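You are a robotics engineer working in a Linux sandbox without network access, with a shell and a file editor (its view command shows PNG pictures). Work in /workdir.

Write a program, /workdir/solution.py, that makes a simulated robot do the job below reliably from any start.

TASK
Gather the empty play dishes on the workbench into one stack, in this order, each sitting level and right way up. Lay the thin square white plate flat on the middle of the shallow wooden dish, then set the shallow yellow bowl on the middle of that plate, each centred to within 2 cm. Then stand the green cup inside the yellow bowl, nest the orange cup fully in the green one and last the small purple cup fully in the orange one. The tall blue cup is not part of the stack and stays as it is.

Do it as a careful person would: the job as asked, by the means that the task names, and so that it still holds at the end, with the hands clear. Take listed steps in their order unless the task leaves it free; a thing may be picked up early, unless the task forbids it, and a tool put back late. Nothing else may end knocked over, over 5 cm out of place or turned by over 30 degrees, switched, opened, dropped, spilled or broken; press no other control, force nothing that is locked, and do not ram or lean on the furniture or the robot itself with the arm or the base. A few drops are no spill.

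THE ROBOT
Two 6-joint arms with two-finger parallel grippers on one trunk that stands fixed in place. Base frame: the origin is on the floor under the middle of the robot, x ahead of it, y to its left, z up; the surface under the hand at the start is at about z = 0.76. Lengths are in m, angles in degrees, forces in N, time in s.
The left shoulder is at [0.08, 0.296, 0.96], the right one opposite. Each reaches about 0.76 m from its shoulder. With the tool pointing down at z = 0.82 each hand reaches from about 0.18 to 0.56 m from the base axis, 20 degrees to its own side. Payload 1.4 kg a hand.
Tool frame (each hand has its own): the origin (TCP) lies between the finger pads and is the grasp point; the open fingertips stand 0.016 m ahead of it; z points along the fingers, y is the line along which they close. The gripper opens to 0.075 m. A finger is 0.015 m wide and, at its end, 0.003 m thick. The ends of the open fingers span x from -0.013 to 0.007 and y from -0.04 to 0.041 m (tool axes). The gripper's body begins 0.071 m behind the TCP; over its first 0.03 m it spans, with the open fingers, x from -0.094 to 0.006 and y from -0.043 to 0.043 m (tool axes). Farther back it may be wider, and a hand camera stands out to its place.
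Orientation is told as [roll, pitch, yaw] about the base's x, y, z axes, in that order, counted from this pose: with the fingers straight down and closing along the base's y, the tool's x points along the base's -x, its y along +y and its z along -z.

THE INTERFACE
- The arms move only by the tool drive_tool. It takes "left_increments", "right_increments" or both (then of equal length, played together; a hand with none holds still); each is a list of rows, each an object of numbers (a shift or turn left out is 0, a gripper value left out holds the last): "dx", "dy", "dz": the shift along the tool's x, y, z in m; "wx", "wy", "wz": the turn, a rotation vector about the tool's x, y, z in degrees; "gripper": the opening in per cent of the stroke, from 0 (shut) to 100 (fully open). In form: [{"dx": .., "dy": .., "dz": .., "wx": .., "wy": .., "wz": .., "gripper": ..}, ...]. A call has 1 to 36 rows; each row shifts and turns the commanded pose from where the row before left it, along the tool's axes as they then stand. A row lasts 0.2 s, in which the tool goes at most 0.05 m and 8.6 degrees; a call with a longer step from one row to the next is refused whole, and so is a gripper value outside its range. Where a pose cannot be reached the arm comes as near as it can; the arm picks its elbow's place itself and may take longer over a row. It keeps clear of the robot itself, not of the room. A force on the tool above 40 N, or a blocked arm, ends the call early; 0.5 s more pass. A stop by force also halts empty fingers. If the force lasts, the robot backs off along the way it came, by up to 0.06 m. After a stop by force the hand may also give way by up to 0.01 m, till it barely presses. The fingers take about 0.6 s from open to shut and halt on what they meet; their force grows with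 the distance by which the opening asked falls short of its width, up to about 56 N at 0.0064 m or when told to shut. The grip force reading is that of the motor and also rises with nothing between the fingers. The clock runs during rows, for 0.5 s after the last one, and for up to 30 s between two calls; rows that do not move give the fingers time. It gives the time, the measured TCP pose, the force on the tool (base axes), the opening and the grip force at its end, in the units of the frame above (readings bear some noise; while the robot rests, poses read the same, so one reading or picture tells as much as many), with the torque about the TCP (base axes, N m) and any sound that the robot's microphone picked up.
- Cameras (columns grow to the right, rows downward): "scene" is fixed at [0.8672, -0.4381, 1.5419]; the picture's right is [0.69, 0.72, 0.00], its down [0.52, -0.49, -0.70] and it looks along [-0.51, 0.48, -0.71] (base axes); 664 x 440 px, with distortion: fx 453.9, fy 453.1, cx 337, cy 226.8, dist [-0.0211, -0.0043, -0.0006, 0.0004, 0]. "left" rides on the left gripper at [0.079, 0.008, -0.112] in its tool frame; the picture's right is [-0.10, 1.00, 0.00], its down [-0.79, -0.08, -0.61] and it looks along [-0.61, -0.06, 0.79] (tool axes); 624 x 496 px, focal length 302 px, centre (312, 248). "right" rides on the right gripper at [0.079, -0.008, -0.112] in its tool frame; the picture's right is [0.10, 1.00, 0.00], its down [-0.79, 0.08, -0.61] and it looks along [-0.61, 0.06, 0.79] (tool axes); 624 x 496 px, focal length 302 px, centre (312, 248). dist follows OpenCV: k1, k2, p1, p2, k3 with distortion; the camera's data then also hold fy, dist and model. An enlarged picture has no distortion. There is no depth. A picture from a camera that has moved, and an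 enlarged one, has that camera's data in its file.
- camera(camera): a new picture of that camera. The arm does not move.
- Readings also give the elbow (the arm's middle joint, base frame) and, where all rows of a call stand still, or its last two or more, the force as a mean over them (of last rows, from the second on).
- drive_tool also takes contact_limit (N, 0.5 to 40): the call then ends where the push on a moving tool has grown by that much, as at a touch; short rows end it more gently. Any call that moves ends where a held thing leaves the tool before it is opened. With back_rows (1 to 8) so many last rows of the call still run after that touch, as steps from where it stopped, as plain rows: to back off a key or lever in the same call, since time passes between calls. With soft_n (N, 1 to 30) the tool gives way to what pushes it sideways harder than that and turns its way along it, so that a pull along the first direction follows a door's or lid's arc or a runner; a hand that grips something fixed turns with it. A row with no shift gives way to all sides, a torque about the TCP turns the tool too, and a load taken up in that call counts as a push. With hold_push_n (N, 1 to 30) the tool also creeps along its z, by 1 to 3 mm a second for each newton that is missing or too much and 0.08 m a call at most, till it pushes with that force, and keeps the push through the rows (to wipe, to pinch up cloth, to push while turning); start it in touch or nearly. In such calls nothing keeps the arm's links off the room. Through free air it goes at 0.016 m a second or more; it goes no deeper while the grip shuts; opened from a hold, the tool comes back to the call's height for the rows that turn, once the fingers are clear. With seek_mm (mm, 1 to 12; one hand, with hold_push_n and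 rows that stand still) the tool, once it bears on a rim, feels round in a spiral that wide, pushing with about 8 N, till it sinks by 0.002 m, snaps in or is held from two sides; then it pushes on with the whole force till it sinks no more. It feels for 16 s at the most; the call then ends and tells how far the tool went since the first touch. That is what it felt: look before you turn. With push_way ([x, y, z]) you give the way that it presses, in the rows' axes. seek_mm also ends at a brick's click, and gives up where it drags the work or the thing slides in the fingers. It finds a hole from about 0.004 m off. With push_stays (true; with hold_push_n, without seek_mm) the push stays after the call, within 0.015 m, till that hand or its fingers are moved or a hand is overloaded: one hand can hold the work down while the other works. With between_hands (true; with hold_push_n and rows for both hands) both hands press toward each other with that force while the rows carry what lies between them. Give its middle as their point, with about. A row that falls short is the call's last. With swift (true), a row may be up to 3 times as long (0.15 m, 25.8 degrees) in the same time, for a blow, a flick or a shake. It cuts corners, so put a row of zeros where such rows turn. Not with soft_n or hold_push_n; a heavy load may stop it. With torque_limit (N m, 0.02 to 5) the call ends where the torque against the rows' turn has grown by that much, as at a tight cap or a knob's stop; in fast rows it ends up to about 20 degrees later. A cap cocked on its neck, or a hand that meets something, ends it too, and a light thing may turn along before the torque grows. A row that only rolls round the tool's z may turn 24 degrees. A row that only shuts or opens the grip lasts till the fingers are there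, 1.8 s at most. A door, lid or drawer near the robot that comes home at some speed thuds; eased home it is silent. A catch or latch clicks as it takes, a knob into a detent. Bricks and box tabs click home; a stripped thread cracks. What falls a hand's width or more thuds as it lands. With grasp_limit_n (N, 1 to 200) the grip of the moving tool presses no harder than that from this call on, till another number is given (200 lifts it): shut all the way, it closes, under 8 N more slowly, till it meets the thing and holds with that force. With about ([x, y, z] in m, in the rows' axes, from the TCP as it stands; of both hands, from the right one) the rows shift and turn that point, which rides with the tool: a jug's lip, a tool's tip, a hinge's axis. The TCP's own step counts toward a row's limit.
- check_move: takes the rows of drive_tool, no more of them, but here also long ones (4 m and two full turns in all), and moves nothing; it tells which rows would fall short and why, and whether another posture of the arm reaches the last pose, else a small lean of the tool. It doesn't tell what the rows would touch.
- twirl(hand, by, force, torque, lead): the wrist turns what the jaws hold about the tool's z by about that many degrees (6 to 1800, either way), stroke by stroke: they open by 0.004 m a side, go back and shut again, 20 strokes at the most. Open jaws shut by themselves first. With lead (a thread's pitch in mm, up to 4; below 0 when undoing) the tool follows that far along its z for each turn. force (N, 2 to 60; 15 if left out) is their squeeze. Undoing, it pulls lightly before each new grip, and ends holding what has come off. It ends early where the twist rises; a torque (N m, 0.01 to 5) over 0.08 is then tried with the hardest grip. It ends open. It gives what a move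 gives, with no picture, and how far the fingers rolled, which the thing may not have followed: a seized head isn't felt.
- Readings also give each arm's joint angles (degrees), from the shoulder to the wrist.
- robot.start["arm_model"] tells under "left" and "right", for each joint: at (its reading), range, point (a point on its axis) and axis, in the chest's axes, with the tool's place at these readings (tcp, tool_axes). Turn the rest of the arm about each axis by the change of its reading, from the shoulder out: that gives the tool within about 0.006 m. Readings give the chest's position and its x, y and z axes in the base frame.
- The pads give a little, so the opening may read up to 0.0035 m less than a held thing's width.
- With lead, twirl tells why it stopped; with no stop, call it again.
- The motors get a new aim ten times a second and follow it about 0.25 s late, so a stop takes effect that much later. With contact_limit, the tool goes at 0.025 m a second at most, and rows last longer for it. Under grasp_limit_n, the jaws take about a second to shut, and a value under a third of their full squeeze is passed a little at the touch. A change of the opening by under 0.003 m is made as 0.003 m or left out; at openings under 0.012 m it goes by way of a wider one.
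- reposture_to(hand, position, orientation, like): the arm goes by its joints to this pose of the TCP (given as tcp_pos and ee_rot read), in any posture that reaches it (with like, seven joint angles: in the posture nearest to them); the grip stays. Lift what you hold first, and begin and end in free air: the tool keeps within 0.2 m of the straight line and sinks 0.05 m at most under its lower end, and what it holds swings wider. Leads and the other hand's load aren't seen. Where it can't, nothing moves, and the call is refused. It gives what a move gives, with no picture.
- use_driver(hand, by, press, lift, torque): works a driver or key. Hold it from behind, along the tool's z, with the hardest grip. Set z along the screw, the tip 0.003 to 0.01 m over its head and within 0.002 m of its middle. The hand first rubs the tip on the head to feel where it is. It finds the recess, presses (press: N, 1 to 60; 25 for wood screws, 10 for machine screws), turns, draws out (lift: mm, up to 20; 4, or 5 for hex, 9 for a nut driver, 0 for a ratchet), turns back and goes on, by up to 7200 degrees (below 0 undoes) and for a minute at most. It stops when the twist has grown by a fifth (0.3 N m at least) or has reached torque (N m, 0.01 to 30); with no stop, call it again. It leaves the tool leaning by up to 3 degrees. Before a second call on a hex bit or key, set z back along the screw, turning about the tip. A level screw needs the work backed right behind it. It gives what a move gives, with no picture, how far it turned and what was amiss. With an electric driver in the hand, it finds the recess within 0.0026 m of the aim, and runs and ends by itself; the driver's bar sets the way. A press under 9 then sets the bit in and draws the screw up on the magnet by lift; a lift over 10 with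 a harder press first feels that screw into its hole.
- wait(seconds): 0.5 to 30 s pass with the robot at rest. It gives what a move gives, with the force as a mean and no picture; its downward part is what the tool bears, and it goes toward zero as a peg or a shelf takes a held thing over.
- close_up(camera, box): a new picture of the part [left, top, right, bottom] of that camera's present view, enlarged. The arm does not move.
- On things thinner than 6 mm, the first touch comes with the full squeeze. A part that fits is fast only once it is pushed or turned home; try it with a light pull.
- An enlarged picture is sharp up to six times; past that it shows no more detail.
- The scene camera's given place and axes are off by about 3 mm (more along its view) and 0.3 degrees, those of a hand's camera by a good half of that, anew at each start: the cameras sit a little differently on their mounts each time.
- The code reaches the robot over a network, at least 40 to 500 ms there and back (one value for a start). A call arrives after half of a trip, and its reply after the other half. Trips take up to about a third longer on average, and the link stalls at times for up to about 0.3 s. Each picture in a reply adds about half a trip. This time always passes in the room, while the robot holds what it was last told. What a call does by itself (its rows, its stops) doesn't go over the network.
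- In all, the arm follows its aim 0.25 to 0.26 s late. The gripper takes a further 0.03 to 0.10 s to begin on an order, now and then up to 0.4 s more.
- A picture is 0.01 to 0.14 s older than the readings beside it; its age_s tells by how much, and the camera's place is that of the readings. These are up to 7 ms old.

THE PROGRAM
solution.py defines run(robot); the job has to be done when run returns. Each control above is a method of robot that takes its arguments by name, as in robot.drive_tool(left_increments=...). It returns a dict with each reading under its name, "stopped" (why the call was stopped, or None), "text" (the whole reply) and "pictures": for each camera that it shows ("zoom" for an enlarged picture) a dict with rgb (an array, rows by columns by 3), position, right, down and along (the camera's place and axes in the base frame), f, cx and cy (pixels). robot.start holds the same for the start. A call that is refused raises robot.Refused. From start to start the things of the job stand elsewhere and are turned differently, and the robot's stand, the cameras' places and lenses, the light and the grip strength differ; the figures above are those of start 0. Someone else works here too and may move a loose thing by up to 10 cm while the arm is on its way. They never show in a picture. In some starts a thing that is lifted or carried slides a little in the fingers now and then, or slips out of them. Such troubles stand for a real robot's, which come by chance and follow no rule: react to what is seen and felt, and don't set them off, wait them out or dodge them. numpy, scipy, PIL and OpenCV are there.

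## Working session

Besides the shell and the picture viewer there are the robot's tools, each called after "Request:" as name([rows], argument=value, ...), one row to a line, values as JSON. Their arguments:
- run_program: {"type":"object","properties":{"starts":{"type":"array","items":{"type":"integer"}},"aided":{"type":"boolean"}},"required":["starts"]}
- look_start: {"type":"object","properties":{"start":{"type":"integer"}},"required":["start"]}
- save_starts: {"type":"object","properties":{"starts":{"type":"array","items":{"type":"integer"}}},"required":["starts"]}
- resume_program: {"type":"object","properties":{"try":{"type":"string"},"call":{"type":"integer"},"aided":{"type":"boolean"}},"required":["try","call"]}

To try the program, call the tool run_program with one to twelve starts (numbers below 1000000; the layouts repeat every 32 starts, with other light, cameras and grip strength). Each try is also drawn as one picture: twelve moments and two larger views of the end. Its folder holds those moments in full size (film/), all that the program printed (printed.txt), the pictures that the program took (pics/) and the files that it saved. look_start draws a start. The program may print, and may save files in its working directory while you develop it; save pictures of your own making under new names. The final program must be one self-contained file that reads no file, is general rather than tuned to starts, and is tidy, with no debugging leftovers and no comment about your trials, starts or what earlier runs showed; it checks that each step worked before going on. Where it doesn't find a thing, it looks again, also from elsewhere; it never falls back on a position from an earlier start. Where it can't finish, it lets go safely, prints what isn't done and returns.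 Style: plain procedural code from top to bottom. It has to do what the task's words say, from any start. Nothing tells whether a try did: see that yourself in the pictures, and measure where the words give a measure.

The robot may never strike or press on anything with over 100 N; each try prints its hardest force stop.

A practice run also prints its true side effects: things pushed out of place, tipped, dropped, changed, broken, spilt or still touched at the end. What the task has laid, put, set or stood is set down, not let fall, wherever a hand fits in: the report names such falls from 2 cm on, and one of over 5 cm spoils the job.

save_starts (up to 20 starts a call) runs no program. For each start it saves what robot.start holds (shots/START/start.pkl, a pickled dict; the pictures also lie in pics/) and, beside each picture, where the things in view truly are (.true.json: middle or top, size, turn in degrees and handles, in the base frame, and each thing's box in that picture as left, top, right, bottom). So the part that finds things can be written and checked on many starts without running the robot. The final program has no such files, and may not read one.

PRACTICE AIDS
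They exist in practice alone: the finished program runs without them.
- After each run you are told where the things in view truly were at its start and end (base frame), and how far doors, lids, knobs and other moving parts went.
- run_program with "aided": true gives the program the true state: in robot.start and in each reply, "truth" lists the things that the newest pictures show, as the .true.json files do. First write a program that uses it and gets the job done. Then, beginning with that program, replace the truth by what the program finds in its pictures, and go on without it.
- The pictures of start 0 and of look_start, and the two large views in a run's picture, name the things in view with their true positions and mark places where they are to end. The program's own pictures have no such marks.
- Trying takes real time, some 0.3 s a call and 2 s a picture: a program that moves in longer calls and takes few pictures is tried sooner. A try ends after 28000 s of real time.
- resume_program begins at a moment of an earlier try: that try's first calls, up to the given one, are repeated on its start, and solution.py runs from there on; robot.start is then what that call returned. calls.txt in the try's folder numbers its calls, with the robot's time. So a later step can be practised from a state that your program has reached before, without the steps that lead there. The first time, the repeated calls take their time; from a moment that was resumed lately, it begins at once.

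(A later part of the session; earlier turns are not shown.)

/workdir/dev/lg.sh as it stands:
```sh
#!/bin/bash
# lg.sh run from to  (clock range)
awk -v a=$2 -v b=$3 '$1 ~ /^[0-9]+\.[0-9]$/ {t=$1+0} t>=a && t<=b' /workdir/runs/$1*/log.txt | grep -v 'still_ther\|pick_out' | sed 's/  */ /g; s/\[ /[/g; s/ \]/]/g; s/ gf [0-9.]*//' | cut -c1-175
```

Request:
run_program(starts=[14,17,18,19], aided=true)

```text
start 14: the program ran to its end; ended at 722 s after 468 calls; force stops 0; side effects: none; picture: runs/027_start14/film.png
truly, at the start (base frame, m): art tile middle [0.212, -0.566, 0.862], turned 45.0 degrees; coin dish middle [0.395, -0.344, 0.766], turned 77.0 degrees; bubble trough middle [0.585, -0.199, 0.781], turned -36.0 degrees; big nesting cup middle [0.492, -0.035, 0.79], turned -26.0 degrees; bubble cup top [0.585, -0.199, 0.764], turned -36.0 degrees; middle nesting cup middle [0.318, -0.198, 0.788], turned 3.0 degrees; nest cup top [0.492, -0.035, 0.764], turned -26.0 degrees; small nesting cup middle [0.401, -0.136, 0.786], turned -73.0 degrees; nest cup top [0.318, -0.198, 0.764], turned 3.0 degrees; plastic cup middle [0.212, -0.566, 0.81], turned 45.0 degrees; cell tester test button middle [0.29, -0.643, 0.789], slid to -0.0 (shut 0.0, open 0.003); rechargeable cell middle [0.214, -0.701, 0.791], turned -135.0 degrees; cell tester contact flap middle [0.347, -0.7, 0.84], turned to -0.0 degrees (shut 0.0, open 115.0); rechargeable cell middle [0.243, -0.731, 0.791], turned -135.0 degrees; cell tester middle [0.318, -0.672, 0.798], turned -135.0 degrees; rechargeable cell middle [0.273, -0.761, 0.791], turned -135.0 degrees
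truly, at the end (base frame, m): art tile middle [0.405, -0.347, 0.766], turned 174.0 degrees; coin dish middle [0.395, -0.344, 0.766], turned 77.0 degrees; bubble trough middle [0.406, -0.346, 0.789], turned 171.0 degrees; big nesting cup middle [0.406, -0.348, 0.806], turned -28.0 degrees; bubble cup top [0.406, -0.346, 0.772], turned 171.0 degrees; middle nesting cup middle [0.318, -0.198, 0.788], turned 3.0 degrees; nest cup top [0.405, -0.345, 0.78], turned -28.0 degrees; small nesting cup middle [0.401, -0.136, 0.786], turned -73.0 degrees; nest cup top [0.318, -0.198, 0.764], turned 3.0 degrees; plastic cup middle [0.212, -0.566, 0.81], turned 45.0 degrees; disc polisher crank middle [0.442, -0.562, 0.822], turned to 0.0 degrees (shut 0.0, open 360.0); cell tester contact flap middle [0.347, -0.7, 0.84], turned to -0.0 degrees (shut 0.0, open 115.0); cell tester test button middle [0.29, -0.643, 0.789], slid to -0.0 (shut 0.0, open 0.003); disc polisher lid middle [0.511, -0.488, 0.849], turned to -0.0 degrees (shut 0.0, open 100.0); cell tester middle [0.318, -0.672, 0.798], turned -135.0 degrees; rechargeable cell middle [0.214, -0.701, 0.791], turned -135.0 degrees
truly, parts that move: cell tester test button slides from 0 (shut) to 3 (open) mm: -0 at the start, -0 to -0 on the way, -0 at the end; cell tester contact flap turns from 0 (shut) to 115 (open) degrees: -0 at the start, -0 to -0 on the way, -0 at the end; disc polisher crank turns from 0 (shut) to 360 (open) degrees: 0 at the start, 0 to 0 on the way, 0 at the end; disc polisher lid turns from 0 (shut) to 100 (open) degrees: -0 at the start, -0 to -0 on the way, -0 at the end; orange bench drawer slides from 0 (shut) to 400 (open) mm: 0 at the start, 0 to 0 on the way, 0 at the end; toy safe number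 button slides from 0 (shut) to 3 (open) mm: -0 at the start, -0 to -0 on the way, -0 at the end
v0r11:3/19>3 v1r5:3/18>7 v2r4:2/19>7 v3r5:3/18>7 v4r5:7/17>7 v5r4:1/18>3 v0r5:2/18>6 v1r4:4/18>6 v2r4:2/21>2 v3r3:1/18>5 v4r6:2/18>2 v5r4:3/18>7
722s v175 Not done: the orange is not in the stack; the purple is not in the stack.

start 17: the program ran to its end; ended at 864 s after 514 calls; force stops 0; side effects: none; picture: runs/027_start17/film.png
truly, at the start (base frame, m): art tile middle [0.55, -0.25, 0.862], turned 90.0 degrees; coin dish middle [0.528, -0.004, 0.766], turned -160.0 degrees; bubble trough middle [0.539, 0.18, 0.781], turned -177.0 degrees; big nesting cup middle [0.383, 0.143, 0.79], turned -4.0 degrees; bubble cup top [0.539, 0.18, 0.764], turned -177.0 degrees; middle nesting cup middle [0.383, -0.144, 0.788], turned -54.0 degrees; nest cup top [0.383, 0.143, 0.764], turned -4.0 degrees; small nesting cup middle [0.369, -0.021, 0.786], turned -68.0 degrees; nest cup top [0.383, -0.144, 0.764], turned -54.0 degrees; plastic cup middle [0.55, -0.25, 0.81], turned 90.0 degrees
truly, at the end (base frame, m): art tile middle [0.531, 0.002, 0.766], turned 103.0 degrees; coin dish middle [0.528, -0.004, 0.766], turned -160.0 degrees; bubble trough middle [0.542, -0.017, 0.789], turned -149.0 degrees; big nesting cup middle [0.541, -0.017, 0.807], turned 95.0 degrees; bubble cup top [0.542, -0.017, 0.772], turned -149.0 degrees; middle nesting cup middle [0.383, -0.144, 0.788], turned -54.0 degrees; nest cup top [0.542, -0.017, 0.781], turned 95.0 degrees; small nesting cup middle [0.369, -0.021, 0.786], turned -68.0 degrees; nest cup top [0.383, -0.144, 0.764], turned -54.0 degrees
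truly, parts that move: disc polisher lid turns from 0 (shut) to 100 (open) degrees: -0 at the start, -0 to -0 on the way, -0 at the end; counting coin bank reset button slides from 0 (shut) to 3 (open) mm: -0 at the start, -0 to -0 on the way, -0 at the end; disc polisher crank turns from 0 (shut) to 360 (open) degrees: 0 at the start, 0 to 0 on the way, 0 at the end; cell tester contact flap turns from 0 (shut) to 115 (open) degrees: -0 at the start, -0 to -0 on the way, -0 at the end; cell tester test button slides from 0 (shut) to 3 (open) mm: -0 at the start, -0 to -0 on the way, -0 at the end; toy safe door turns from 0 (shut) to 110 (open) degrees: 0 at the start, 0 to 0 on the way, 0 at the end; orange bench drawer slides from 0 (shut) to 400 (open) mm: 0 at the start, 0 to 0 on the way, 0 at the end; toy safe number button slides from 0 (shut) to 3 (open) mm: -0 at the start, -0 to -0 on the way, -0 at the end
38s v12 Trying again: the fingers missed the plate.
v0l36:1/19>1 v1l36:1/18>3 v2l35:1/19>1 v3l39:2/18>6 v4r36:6/17>6 v5r38:3/18>5 v0r26:2/18>4 v1r34:1/18>2 v2r28:1/19>3 v3r28:1/18>2 v4r26:1/18>1 v5r38:2/18>3
864s v181 Not done: the bowl is off the middle; the orange is not in the stack; the purple is not in the stack.

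start 18: the program ran to its end; ended at 920 s after 542 calls; force stops 0; side effects: none; picture: runs/027_start18/film.png
truly, at the start (base frame, m): art tile middle [0.5, -0.3, 0.862], turned 90.0 degrees; coin dish middle [0.477, 0.03, 0.766], turned -171.0 degrees; bubble trough middle [0.497, 0.262, 0.781], turned -9.0 degrees; big nesting cup middle [0.5, 0.402, 0.79], turned -75.0 degrees; bubble cup top [0.497, 0.262, 0.764], turned -9.0 degrees; middle nesting cup middle [0.311, 0.151, 0.788], turned -93.0 degrees; small nesting cup middle [0.377, 0.24, 0.786], turned -94.0 degrees; nest cup top [0.311, 0.151, 0.764], turned -93.0 degrees; plastic cup middle [0.5, -0.3, 0.81], turned 90.0 degrees; rechargeable cell middle [0.597, -0.395, 0.791], turned -90.0 degrees; game disc middle [0.64, 0.255, 0.791], turned -90.0 degrees; cell tester test button middle [0.61, -0.3, 0.789], slid to -0.0 (shut 0.0, open 0.003); rechargeable cell middle [0.639, -0.395, 0.791], turned -90.0 degrees; disc stand middle [0.64, 0.255, 0.778], turned 90.0 degrees; circuit board contact flap middle [0.66, -0.502, 0.83], turned to -0.0 degrees (shut 0.0, open 115.0); disc polisher lid middle [0.656, 0.075, 0.849], turned to -0.0 degrees (shut 0.0, open 100.0)
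truly, at the end (base frame, m): art tile middle [0.481, 0.02, 0.766], turned 103.0 degrees; coin dish middle [0.477, 0.03, 0.766], turned -171.0 degrees; bubble trough middle [0.493, 0.034, 0.789], turned -90.0 degrees; big nesting cup middle [0.491, 0.033, 0.806], turned -59.0 degrees; bubble cup top [0.493, 0.034, 0.772], turned -90.0 degrees; middle nesting cup middle [0.311, 0.151, 0.788], turned -93.0 degrees; nest cup top [0.494, 0.034, 0.781], turned -59.0 degrees; small nesting cup middle [0.377, 0.24, 0.786], turned -94.0 degrees; nest cup top [0.311, 0.151, 0.764], turned -93.0 degrees; plastic cup middle [0.5, -0.3, 0.81], turned 90.0 degrees
truly, parts that move: cell tester test button slides from 0 (shut) to 3 (open) mm: -0 at the start, -0 to -0 on the way, -0 at the end; circuit board contact flap turns from 0 (shut) to 115 (open) degrees: -0 at the start, -0 to -0 on the way, -0 at the end; disc polisher lid turns from 0 (shut) to 100 (open) degrees: -0 at the start, -0 to -0 on the way, -0 at the end; cell tester contact flap turns from 0 (shut) to 115 (open) degrees: -0 at the start, -0 to -0 on the way, -0 at the end; disc polisher crank turns from 0 (shut) to 360 (open) degrees: 0 at the start, 0 to 0 on the way, 0 at the end; counting coin bank reset button slides from 0 (shut) to 3 (open) mm: -0 at the start, -0 to -0 on the way, -0 at the end; toy safe number button slides from 0 (shut) to 3 (open) mm: -0 at the start, -0 to -0 on the way, -0 at the end; orange bench drawer slides from 0 (shut) to 400 (open) mm: 0 at the start, 0 to 0 on the way, 0 at the end
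672s v132 Trying again: the left arm falls short of its aim.
676s v132 Trying again: the left arm cannot follow its way.
678s v132 Trying again: the left arm cannot follow its way.
689s v132 Trying again: the left arm cannot follow its way.
v0l4:2/18>4 v1l29:3/18>5 v2l9:1/20>2 v3l10:2/18>7 v4l5:7/18>7 v5l10:5/18>7 v0l3:1/18>2 v1l25:3/18>4 v2l6:1/21>1 v3l4:3/18>4 v4l4:1/18>1 v5l11:7/18>7
920s v181 Not done: the bowl is off the middle; the green is tilted by 7 degrees; the orange is not in the stack; the purple is not in the stack.

start 19: the program ran to its end; ended at 856 s after 518 calls; force stops 0; side effects: none; picture: runs/027_start19/film.png
truly, at the start (base frame, m): art tile middle [0.55, -0.3, 0.862], turned 90.0 degrees; coin dish middle [0.525, 0.004, 0.766], turned -82.0 degrees; bubble trough middle [0.538, 0.164, 0.781], turned 34.0 degrees; big nesting cup middle [0.393, 0.215, 0.79], turned 45.0 degrees; bubble cup top [0.538, 0.164, 0.764], turned 34.0 degrees; middle nesting cup middle [0.386, -0.033, 0.788], turned -75.0 degrees; small nesting cup middle [0.357, 0.079, 0.786], turned 174.0 degrees; nest cup top [0.386, -0.033, 0.764], turned -75.0 degrees; plastic cup middle [0.55, -0.3, 0.81], turned 90.0 degrees; rechargeable cell middle [0.647, -0.395, 0.791], turned -90.0 degrees
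truly, at the end (base frame, m): art tile middle [0.543, 0.011, 0.766], turned -166.0 degrees; coin dish middle [0.534, 0.006, 0.766], turned -82.0 degrees; bubble trough middle [0.554, 0.016, 0.789], turned 73.0 degrees; big nesting cup middle [0.553, 0.017, 0.807], turned -71.0 degrees; bubble cup top [0.554, 0.016, 0.772], turned 73.0 degrees; middle nesting cup middle [0.386, -0.033, 0.788], turned -75.0 degrees; nest cup top [0.554, 0.016, 0.781], turned -71.0 degrees; small nesting cup middle [0.357, 0.079, 0.786], turned 174.0 degrees; nest cup top [0.386, -0.033, 0.764], turned -75.0 degrees; plastic cup middle [0.55, -0.3, 0.81], turned 90.0 degrees
truly, parts that move: disc polisher crank turns from 0 (shut) to 360 (open) degrees: 0 at the start, 0 to 0 on the way, 0 at the end; cell tester contact flap turns from 0 (shut) to 115 (open) degrees: -0 at the start, -0 to -0 on the way, -0 at the end; disc polisher lid turns from 0 (shut) to 100 (open) degrees: -0 at the start, -0 to -0 on the way, -0 at the end; cell tester test button slides from 0 (shut) to 3 (open) mm: -0 at the start, -0 to -0 on the way, -0 at the end; orange bench drawer slides from 0 (shut) to 400 (open) mm: 0 at the start, 0 to 0 on the way, 0 at the end; circuit board contact flap turns from 0 (shut) to 115 (open) degrees: -0 at the start, -0 to -0 on the way, -0 at the end; toy safe door turns from 0 (shut) to 110 (open) degrees: 0 at the start, 0 to 0 on the way, 0 at the end; toy safe number button slides from 0 (shut) to 3 (open) mm: -0 at the start, -0 to -0 on the way, -0 at the end
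455s v99 Trying again: the green is not in the fingers.
v0l37:1/18>4 v1r38:1/18>4 v2l33:1/19>2 v3r38:2/18>5 v4l33:3/18>3 v5r45:2/18>3 v0l37:1/19>3 v1r35:1/18>2 v2l37:1/19>2 v3l37:1/19>2 v4l37:7/17>7 v5l38:2/18>3
855s v183 Not done: the bowl is off the middle; the orange is not in the stack; the purple is not in the stack.
```

```bash
cd /workdir/dev; cat > lq.sh <<'E'
#!/bin/bash
/workdir/dev/lg.sh "$@" | awk '{k=$1 $2 $3; if (k!=p || $1 !~ /^v/) print; p=k}'
E
chmod +x lq.sh; ./lq.sh 027_start17 15 72 | grep -v "error\|park"; grep -h "still_ther plate\|pick_out *plate" ../runs/027_start17/log.txt | head -6 | sed 's/  */ /g' | cut -c1-150
```

```text
 22.6 take_plate:travel l rows 36 at [616.2 85.1 991.6] miss [128.1 244.7 14.6] F [-1.3 0.4 1.4] open 75.0 q [-13 31 92 -9 -16 -62] 
 26.4 take_plate:travel l rows 16 at [490.5 -156.7 976.2] miss [2.4 2.9 -0.8] F [1.2 -0.4 1.9] open 75.0 q [-37 44 95 -42 -23 -88] 
 v009 sight plate a 0.73 s 1.00 dp [-13.7 3.1 8.2] dr [-1.7 -0.1 -5.] | true [550. -250. 862.] tilt 0 err [-14.6 8.1 8.2]
 30.1 take_plate:reach l rows 12 at [489.2 -161. 887.5] miss [1.2 -1.4 0.5] F [-2.3 2.2 2.1] open 75.0 q [-36 58 95 -57 -29 -88] 
 v010 sight plate a 0.70 s 0.80 dp [-0.1 0.1 -4.8] dr [0.3 -0.1 0.] | true [550. -250. 862.] tilt 0 err [-1. 5. -4.8]
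 31.8 take_plate:reach l rows 4 at [498.1 -176.3 887.9] miss [0.1 0.7 1.] F [-4.1 3.5 3.3] open 75.0 q [-36 61 89 -55 -29 -88] 
 v011 sight plate a 0.60 s 1.00 dp [0.7 0.5 -1.] dr [0.6 -0. -0.] | true [550. -250. 862.] tilt 0 err [-0.2 5.4 -1.]
 33.6 take_plate:reach l rows 5 at [506.2 -191. 885.8] miss [0.2 -0.2 -1.1] F [-3.2 2.2 2.] open 75.0 q [-37 63 83 -50 -28 -87] 
 35.0 take_plate:reach l rows 4 at [512.5 -202.6 888.] miss [-0.4 0.4 1.1] F [-3.6 4.1 2.5] open 75.0 q [-38 65 78 -48 -27 -88] 
 v012 sight plate a 0.70 s 1.00 dp [0.6 0.6 0.9] dr [0.5 -0.1 -0.1] | true [550. -250. 862.] tilt 0 err [-0.3 5.5 0.9]
 38.5 take_plate:grip l rows 11 at [512.7 -203.8 884.8] miss [-0.2 -0.8 -2.2] F [-3.8 3. 1.2] open 0.0 q [-38 65 78 -47 -27 -88] 
Trying again: the fingers missed the plate.
 40.6 back_off:drive l rows 8 at [487.2 -160. 884.2] miss [-0.8 -0.4 -2.8] F [3.4 -2.2 -2.8] open 0.0 q [-36 58 95 -56 -30 -87] 
 63.5 take_plate:travel l rows 36 at [628. 109.9 991.3] miss [158.6 301.7 14.3] F [-2.1 1.4 0.8] open 75.0 q [-26 30 92 -6 16 61] 
 67.8 take_plate:travel l rows 18 at [463.4 -193.7 977.7] miss [-6. -1.9 0.7] F [0.5 -0.5 1.5] open 75.0 q [-61 44 94 -42 26 87] 
 v015 sight plate a 0.80 s 1.00 dp [12. -8.3 -1.5] dr [1.8 -0.7 3.9] | true [556. -258. 862.] tilt 0 err [11. -3. -1.5]
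 71.7 take_plate:reach l rows 13 at [469.2 -191.3 885.4] miss [-0.3 0.5 -1.6] F [-2.9 3.8 1.9] open 75.0 q [-61 61 87 -51 29 87] 
 v016 sight plate a 0.83 s 0.94 dp [-0.4 -0.8 -1.] dr [0.7 0.4 -0.] | true [556. -258. 862.] tilt 0 err [-1.4 4.6 -1.]
 v002 pick_out plate a 0.92 s 1.00 dp [-3. 5.4 -0.8] dr [-0. -0.1 -0.3] | true [ 550. -250. 862.] tilt 0 err [-1. 5.4 -0.8]
 v001 still_ther plate a 0.97 s 1.00 dp [ 0.1 -0.5 -0. ] dr [0. 0. 0.1] | true [ 550. -250. 862.] tilt 0 err [-0.9 4.9 -0. ]
 v001 still_ther plate a 0.97 s 1.00 dp [-2.8 4.4 0. ] dr [ 0. 0. -0.1] | true [ 550. -250. 862.] tilt 0 err [-0.9 4.7 0. ]
 v013 still_ther plate a 0.97 s 1.00 dp [ 6. -7.5 -0.1] dr [0. 0. 0.4] | true [ 556. -258. 862.] tilt 0 err [-1. 5.4 -0.1]
 v013 still_ther plate a 0.97 s 1.00 dp [-0.9 5.1 0. ] dr [0. 0. 0.3] | true [ 556. -258. 862.] tilt 0 err [-0.8 5. 0. ]
 v026 still_ther plate a 1.00 s 1.00 dp [ 3.7 4.8 -0.1] dr [ 0.2 0.1 -6.8] | true [531. 2. 766.] tilt 0 err [ 0.7 2.2 -0.1]
```

```bash
cd /workdir/dev; ./lq.sh 027_start18 655 700 | grep -v "error"; echo; ./lq.sh 027_start19 440 468 | grep -v "error"
```

```text
 658.5 stack_vessel:travel l rows 25 at [452.8 67.4 890.1] miss [2. -0.2 1.7] F [0.5 -2. 0.8] open 5.0 q [-38 28 92 46 5 109] 
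 v131 check_hold green a 0.94 s 0.64 dp [-0.3 -4.2 -6.5] dr [-8.1 -8.7 2.3] | true [440. 92. 857.] tilt 12 err [-6.6 -1.3 -4.7]
 v131 sight bowl a 0.92 s 0.81 dp [-8. 5.3 -4.3] dr [-0.6 0.3 6.4] | true [491. 23. 789.] tilt 0 err [-7.4 -2.1 -4.8]
 665.0 stack_vessel:travel l rows 22 at [510.4 -9.5 879.4] miss [-5.9 3.3 -4.3] F [-6. 5.5 -2.3] open 5.0 q [-40 65 29 82 5 107] 
 v132 check_hold green a 0.79 s 0.65 dp [-0.1 0.8 -0.8] dr [0.3 0.3 -0.4] | true [486. 28. 846.] tilt 3 err [0.4 -9.5 0.4]
 v132 sight bowl a 0.92 s 0.57 dp [0.7 -1.5 0.] dr [1.1 0.2 0.4] | true [491. 23. 789.] tilt 0 err [1.2 -9.5 -0.5]
 667.1 stack_vessel:reach l rows 3 at [513.7 -9.8 875.3] miss [-2.2 3.4 -2.5] F [3.6 -2.5 -1.1] open 5.0 q [-41 66 28 81 6 107] 
 668.4 stack_vessel:reach l rows 3 at [496.5 3.1 853.8] miss [-19.4 16.3 -24.] F [8.5 -5.3 -3.5] open 5.0 q [-41 67 31 83 6 106] 
 669.3 stack_vessel:reach l rows 6 at [496.5 3. 854.2] miss [-19.4 16.2 -23.6] F [7.8 -5.1 -2.1] open 5.0 q [-41 66 32 83 6 106] clock: 669.3 left_tcp_pos: [0.4934, 0.0053, 0.
 671.1 stack_vessel:reach l rows 6 at [498.8 2. 877.6] miss [-17.1 15.2 -0.2] F [7.5 -5.7 -0.9] open 5.0 q [-41 63 32 83 6 107] 
 672.0 stack_vessel:reach l rows 4 at [496.4 3.3 873.6] miss [-19.5 16.5 -4.2] F [-4.4 3.4 -3.] open 5.0 q [-41 63 33 83 6 106] clock: 672.0 left_tcp_pos: [0.4933, 0.0056, 0.8
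Trying again: the left arm falls short of its aim.
 673.3 back_off:grip l rows 3 at [496.6 3.7 873.6] miss [-19.3 16.9 -4.2] F [-2.4 2.5 -1.7] open 5.0 q [-41 64 33 83 6 106] 
 674.8 back_off:drive l rows 4 at [515.6 -13.3 894.5] miss [5.2 -3.8 15.2] F [-6.8 6. -3.4] open 5.0 q [-41 64 28 81 6 107] 
 675.7 back_off:travel l rows 36 at [507. -5.8 889.1] miss [52. -38. 20.5] F [7.1 -6.1 -0.3] open 5.0 q [-41 64 29 83 6 107] clock: 675.7 left_tcp_pos: [0.5039, -0.0035, 0.891
Trying again: the left arm cannot follow its way.
 677.0 back_off:grip l rows 3 at [505.6 -4.9 886.5] miss [50.6 -37.1 17.9] F [7.3 -5.5 -0.6] open 5.0 q [-41 64 30 83 6 107] 
 678.1 back_off:travel l rows 36 at [499.6 1.4 917.4] miss [44.6 -30.8 48.8] F [5.4 -4. 0.9] open 5.0 q [-41 59 33 84 6 107] clock: 678.1 left_tcp_pos: [0.4965, 0.0037, 0.9194
Trying again: the left arm cannot follow its way.
 679.4 back_off:grip l rows 3 at [499.5 1.4 917.4] miss [44.5 -30.8 48.8] F [4.9 -4.1 0.6] open 5.0 q [-41 59 33 84 6 107] 
 687.3 back_off:travel l rows 36 at [462.3 25.2 929.1] miss [7.3 -7. 60.5] F [-5.6 3.4 -4.] open 5.0 q [-30 57 32 83 -7 -29] 
 689.0 back_off:travel l rows 21 at [448.1 29.9 938.6] miss [-6.9 -2.3 70.] F [7.1 -4.5 0.7] open 5.0 q [-28 53 38 85 -8 -47] clock: 689.0 left_tcp_pos: [0.445, 0.0322, 0.9406
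Trying again: the left arm cannot follow its way.
 690.2 back_off:grip l rows 3 at [448.1 29.9 938.5] miss [-6.9 -2.3 69.9] F [5.5 -3.6 -0.3] open 5.0 q [-28 53 38 85 -8 -47] 
 694.3 back_off:travel l rows 17 at [440.1 39. 877.7] miss [-14.9 6.8 9.1] F [5.8 -2.3 0.3] open 5.0 q [-24 36 85 51 -15 -93] 
 v134 measure bowl a 0.79 s 0.77 dp [-5.8 16.7 3.9] dr [1.3 1. 2.1] | true [474. 39. 789.] tilt 0 err [-2.1 -6.2 3.4]
SEAT pl 11/10mm 0/0d | bo 18/20mm 2/0d
 699.3 stack_vessel:travel l rows 11 at [361.9 82.7 893.9] miss [0.4 -0.8 0.4] F [-0.1 0.6 2.] open 5.0 q [-25 18 105 53 -7 -93] 
 v135 check_hold green a 1.00 s 0.62 dp [-0.5 1.2 1.2] dr [-0.3 -0.1 0.2] | true [393. 81. 861.] tilt 2 err [4.2 -5.8 2.5]
 v135 sight bowl a 0.81 s 0.72 dp [3.9 -1.4 0.8] dr [-2.7 -1.3 14.1] | true [474. 39. 789.] tilt 0 err [1.3 -6.6 4.2]

 441.9 take_vessel:travel r rows 36 at [522. -111.6 920.7] miss [32.5 -103.9 27.7] F [0.5 -0.5 1.] open 29.7 q [22 25 89 27 14 -22] 
 444.1 take_vessel:travel r rows 8 at [486. -5.2 892.] miss [-3.5 2.5 -1.] F [-0.2 0.1 1.5] open 29.7 q [35 29 91 18 15 -27] 
 v096 sight green a 0.95 s 0.68 dp [-2.9 -6.3 1.1] dr [-0.7 1.1 -0.7] | true [547. 13. 807.] tilt 3 err [2.4 -4.5 -0.5]
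 446.8 take_vessel:reach r rows 5 at [515.3 28.2 860.8] miss [0.3 -0.5 0.4] F [-5.7 -3.3 -1.7] open 29.7 q [36 40 79 20 13 -26] 
 v097 sight green a 0.98 s 0.65 dp [-1.6 2.4 -0.5] dr [0.1 0.1 -1.] | true [547. 13. 807.] tilt 3 err [3.3 3.9 -2.]
 448.7 take_vessel:reach r rows 5 at [514.4 29.5 833.5] miss [-0.6 0.8 1.] F [-0.5 0.3 1.3] open 29.7 q [36 43 82 15 13 -26] 
 v098 sight green a 0.99 s 0.59 dp [-0.1 0.9 -0.7] dr [-0.8 0.7 20.5] | true [547. 13. 807.] tilt 3 err [4.8 2.3 -2.2]
 450.1 take_vessel:reach r rows 2 at [513.6 27.6 829.3] miss [-1.3 -1.1 -3.1] F [-2.5 -0.2 0.6] open 29.7 q [36 43 82 15 13 -26] 
 451.1 take_vessel:reach r rows 2 at [515.3 27.9 832.4] miss [0.4 -0.8 -0.] F [-0.9 -1.3 -2.8] open 29.7 q [36 43 81 15 13 -26] 
 453.1 take_vessel:grip r rows 5 at [518.5 29.7 837.6] miss [3.6 1. 5.2] F [4.2 3.3 -0.8] open 3.8 q [36 43 81 15 13 -26] 
 454.8 take_vessel:drive r rows 5 at [516.3 27.8 856.1] miss [-2.2 -1.9 -6.5] F [-1.4 -0.8 -3.] open 3.8 q [36 41 79 19 13 -26] 
 v099 check_hold green a 0.50 s 0.67 dp [5.5 -2.1 1.3] dr [-1.9 -6.2 -7.1] | true [547. 15. 827.] tilt 10 err [4.8 -3.3 -2.3]
Trying again: the green is not in the fingers.
 456.4 back_off:grip r rows 3 at [516.4 27.9 856.3] miss [-2.1 -1.8 -6.3] F [-0.8 -0.1 -2.3] open 3.8 q [36 41 79 19 13 -26] 
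 458.7 back_off:travel r rows 8 at [517.3 29.7 869.8] miss [-1.2 0. -2.8] F [3.4 0.8 1.2] open 3.8 q [36 41 77 22 13 -26] 
SEAT pl 6/10mm 0/0d | bo 14/10mm 0/0d
 462.8 stack_vessel:travel r rows 12 at [441.7 83.1 896.7] miss [0.7 1.7 4.6] F [1.2 0.2 1.9] open 3.8 q [49 35 81 23 -8 6] 
 v102 check_hold green a 0.57 s 0.87 dp [4.5 -2.8 2.8] dr [-4.5 1.4 -5.1] | true [467. 52. 867.] tilt 8 err [2.9 4.5 -1.8]
 v102 sight bowl a 0.96 s 0.60 dp [-5.8 4. -1.3] dr [1.9 -1.3 15.8] | true [549. 14. 789.] tilt 0 err [-0.4 3. -1.8]
 466.8 stack_vessel:travel r rows 11 at [525.2 38. 887.] miss [-0.8 -0.3 1.4] F [0.1 -0.1 1.8] open 3.8 q [38 37 83 12 1 0] 
 v103 check_hold green a 0.95 s 0.86 dp [-3.3 -1.3 1.8] dr [-1.4 3.1 -2.1] | true [539. 15. 853.] tilt 3 err [13.4 -2.3 3.2]
 v103 sight bowl a 0.94 s 0.49 dp [6.1 -5.2 4.1] dr [-1.3 -0. 0.3] | true [549. 14. 789.] tilt 0 err [11.9 -5. 3.6]
```

```bash
cd /workdir; ls; ls dev; wc -l dev/p*.py; cat dev/build.sh; cat dev/p1_head.py
```

```text
__pycache__
dev
pics
runs
shots
solution.py
start0
build.sh
col.py
common.py
e1.py
e2.py
e3.py
ed.py
f.png
fing.py
g.png
hook.py
hs.py
kin.py
l.png
lg.sh
lib0.py
lq.sh
p1_head.py
p2_vision.py
p3_arm.py
p4_look.py
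p5_steps.py
p6_main.py
reach.py
reach2.py
scene0.png
scene1.png
scene2.png
scene3.png
show.py
st.sh
t1.py
t10.py
t11.py
t12.py
t13.py
t14.py
t15.py
t16.py
t17.py
t18.py
t2.py
t3.py
t4.py
t5.py
t6.py
t7.py
t8.py
t9.py
vis1.py
x1.py
z.png
zoomfit.py
  126 dev/p1_head.py
  299 dev/p2_vision.py
  216 dev/p3_arm.py
  140 dev/p4_look.py
  405 dev/p5_steps.py
  151 dev/p6_main.py
 1337 total
#!/bin/bash
cd /workdir/dev
cat p1_head.py p2_vision.py p3_arm.py p4_look.py p5_steps.py p6_main.py > /tmp/all.py
if [ "$1" = dev ]; then cat /tmp/all.py hook.py > ../solution.py; elif [ "$1" = x ]; then (grep -v '^ *DBG' /tmp/all.py; cat x1.py) > ../solution.py; else grep -v '^ *DBG' /tmp/all.py > ../solution.py; fi
python3 -m py_compile ../solution.py && wc -l ../solution.py
"""Stack the play dishes: plate on the wooden dish, bowl on the plate, then the three cups."""
from types import SimpleNamespace

import cv2
import numpy as np
from scipy.spatial.transform import Rotation

# Lengths are in m.  A pose is a pair (position, rotation matrix) in the base frame.
# A piece's own frame has its origin in the middle of its underside, with z up.
UP = np.array([0.0, 0.0, 1.0])
BENCH = 0.76
PLATE_HALF, PLATE_THICK = 0.045, 0.004
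DISH_RIM, DISH_HEIGHT, DISH_FLOOR = 0.063, 0.012, 0.004
WALL, FLOOR = 0.002, 0.004
BOX_HEIGHT = 0.092
# The vessels: rim radius, foot radius and height, and their number of flat sides.
ROUND = {"bowl": (0.0525, 0.0363, 0.041), "green": (0.0399, 0.0355, 0.060),
         "orange": (0.0347, 0.0307, 0.056), "purple": (0.0293, 0.0255, 0.052),
         "blue": (0.037, 0.028, 0.100)}
SIDES = {"bowl": 20, "green": 16, "orange": 16, "purple": 16, "blue": 16}
# Lowest hue, highest hue and least saturation, once the bench's wood is balanced to WOOD.
HUES = {"bowl": (35, 58, 0.64), "green": (70, 150, 0.40), "orange": (-6, 23, 0.66),
        "purple": (245, 335, 0.28), "blue": (205, 255, 0.2), "box": (100, 205, 0.07),
        "dish": (23, 41, 0.3)}
WOOD = np.array([1.0, 0.745, 0.47])
SQUARE = np.array([[1.0, 1, 0], [-1, 1, 0], [-1, -1, 0], [1, -1, 0]])
ORDER = ["dish", "plate", "bowl", "green", "orange", "purple"]
# Height of each piece's underside in the finished stack.
SEATS = dict(zip(ORDER, BENCH + np.cumsum([0, DISH_FLOOR, PLATE_THICK, 2 * FLOOR, FLOOR, FLOOR])))
NESTED = ("orange", "purple")
AREA = (0.1, 0.8, -0.75, 0.75)
MOST_TRIES = 7
# The effort (see there) beyond which a hand leaves the stacking of a vessel to the other one.
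RELAY = 5.0
# A place on the bench that both hands reach with ease.
MIDDLE = np.array([0.38, 0, BENCH]), np.eye(3)

# The arms: shoulder places, link lengths and joint ranges (degrees).
SHOULDERS = {"left": np.array([0.06, 0.3, 0.96]), "right": np.array([0.06, -0.3, 0.96])}
SHOULDER, UPPER_ARM, FOREARM, WRIST, HAND, HAND_OFFSET = 0.02, 0.264, 0.2522, 0.0741, 0.166, 0.0443
ELBOW_OFFSET = 13.76
LOWEST = np.array([-120.0, -85, 28, -87, -87, -116])
HIGHEST = np.array([120.0, 116, 172, 87, 87, 116])
FRICTION = np.array([0.13, 0.7, 0.3, 0.2, 0.25, 0.25])
DOWN = np.diag([-1.0, 1.0, -1.0])
CAMERA = np.array([0.079, 0.0, -0.112])
STROKE, TIP, PINCH_OPENING, LAY_OPENING = 0.075, 0.016, 0.03, 0.05
# Cuts through a finger, from its tip back: z, least x, greatest x and thickness (tool axes).
FINGER = [(0.016, -0.005, 0.007, 0.003), (-0.008, -0.019, 0.007, 0.007), (-0.035, -0.04, 0.007, 0.016),
          (-0.05, -0.065, 0.007, 0.022), (-0.075, -0.094, 0.007, 0.022)]


class Trouble(Exception):
    """A step did not go as it should."""


# ---------------------------------------------------------------- geometry

def unit(v):
    return v / np.maximum(np.linalg.norm(v, axis=-1, keepdims=True), 1e-9)


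def turn(rotvec):
    return Rotation.from_rotvec(rotvec).as_matrix()


def rotvec_of(R):
    return Rotation.from_matrix(R).as_rotvec()


def degrees_between(Ra, Rb):
    return np.degrees(np.linalg.norm(rotvec_of(Ra.T @ Rb)))


def compose(a, b):
    return a[0] + a[1] @ b[0], a[1] @ b[1]


def shifted(pose, shift):
    return pose[0] + shift, pose[1]


def inverse(a):
    return -a[1].T @ a[0], a[1].T


def placed(pose, points):
    return pose[0] + points @ pose[1].T


def upright(x, y, z, yaw=0.0):
    return np.array([x, y, z], float), turn(yaw * UP)


def yaw_of(R):
    return np.arctan2(R[1, 0] - R[0, 1], R[0, 0] + R[1, 1])


def tilt_of(R):
    return np.degrees(np.arccos(np.clip(R[2, 2], -1, 1)))


def levelling(axis, way=UP):
    """The smallest rotation that makes this axis point up, or another way."""
    return turn(unit(np.cross(axis, way)) * np.arccos(np.clip(axis @ way, -1, 1)))


def ring(count):
    angles = np.arange(count) * 2 * np.pi / count
    return np.stack([np.cos(angles), np.sin(angles), 0 * angles], 1)


def corners(kind):
    """Corner points of a piece in its own frame, the upper ones first."""
    if kind == "plate":
        return np.vstack([PLATE_HALF * SQUARE + PLATE_THICK * UP, PLATE_HALF * SQUARE])
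    if kind == "dish":
        arc = np.radians([0, 30, 60, 90])
        quarter = DISH_RIM - 0.019 + 0.019 * np.stack([np.cos(arc), np.sin(arc)], 1)
        quarter = np.c_[quarter, np.zeros(4)]
        rim = np.vstack([quarter @ turn(k * np.pi / 2 * UP).T for k in range(4)])
        return np.vstack([rim + (DISH_HEIGHT - 0.001) * UP, rim])
    rim, foot, height = ROUND[kind]
    return np.vstack([rim * ring(SIDES[kind]) + height * UP, foot * ring(SIDES[kind])])
```

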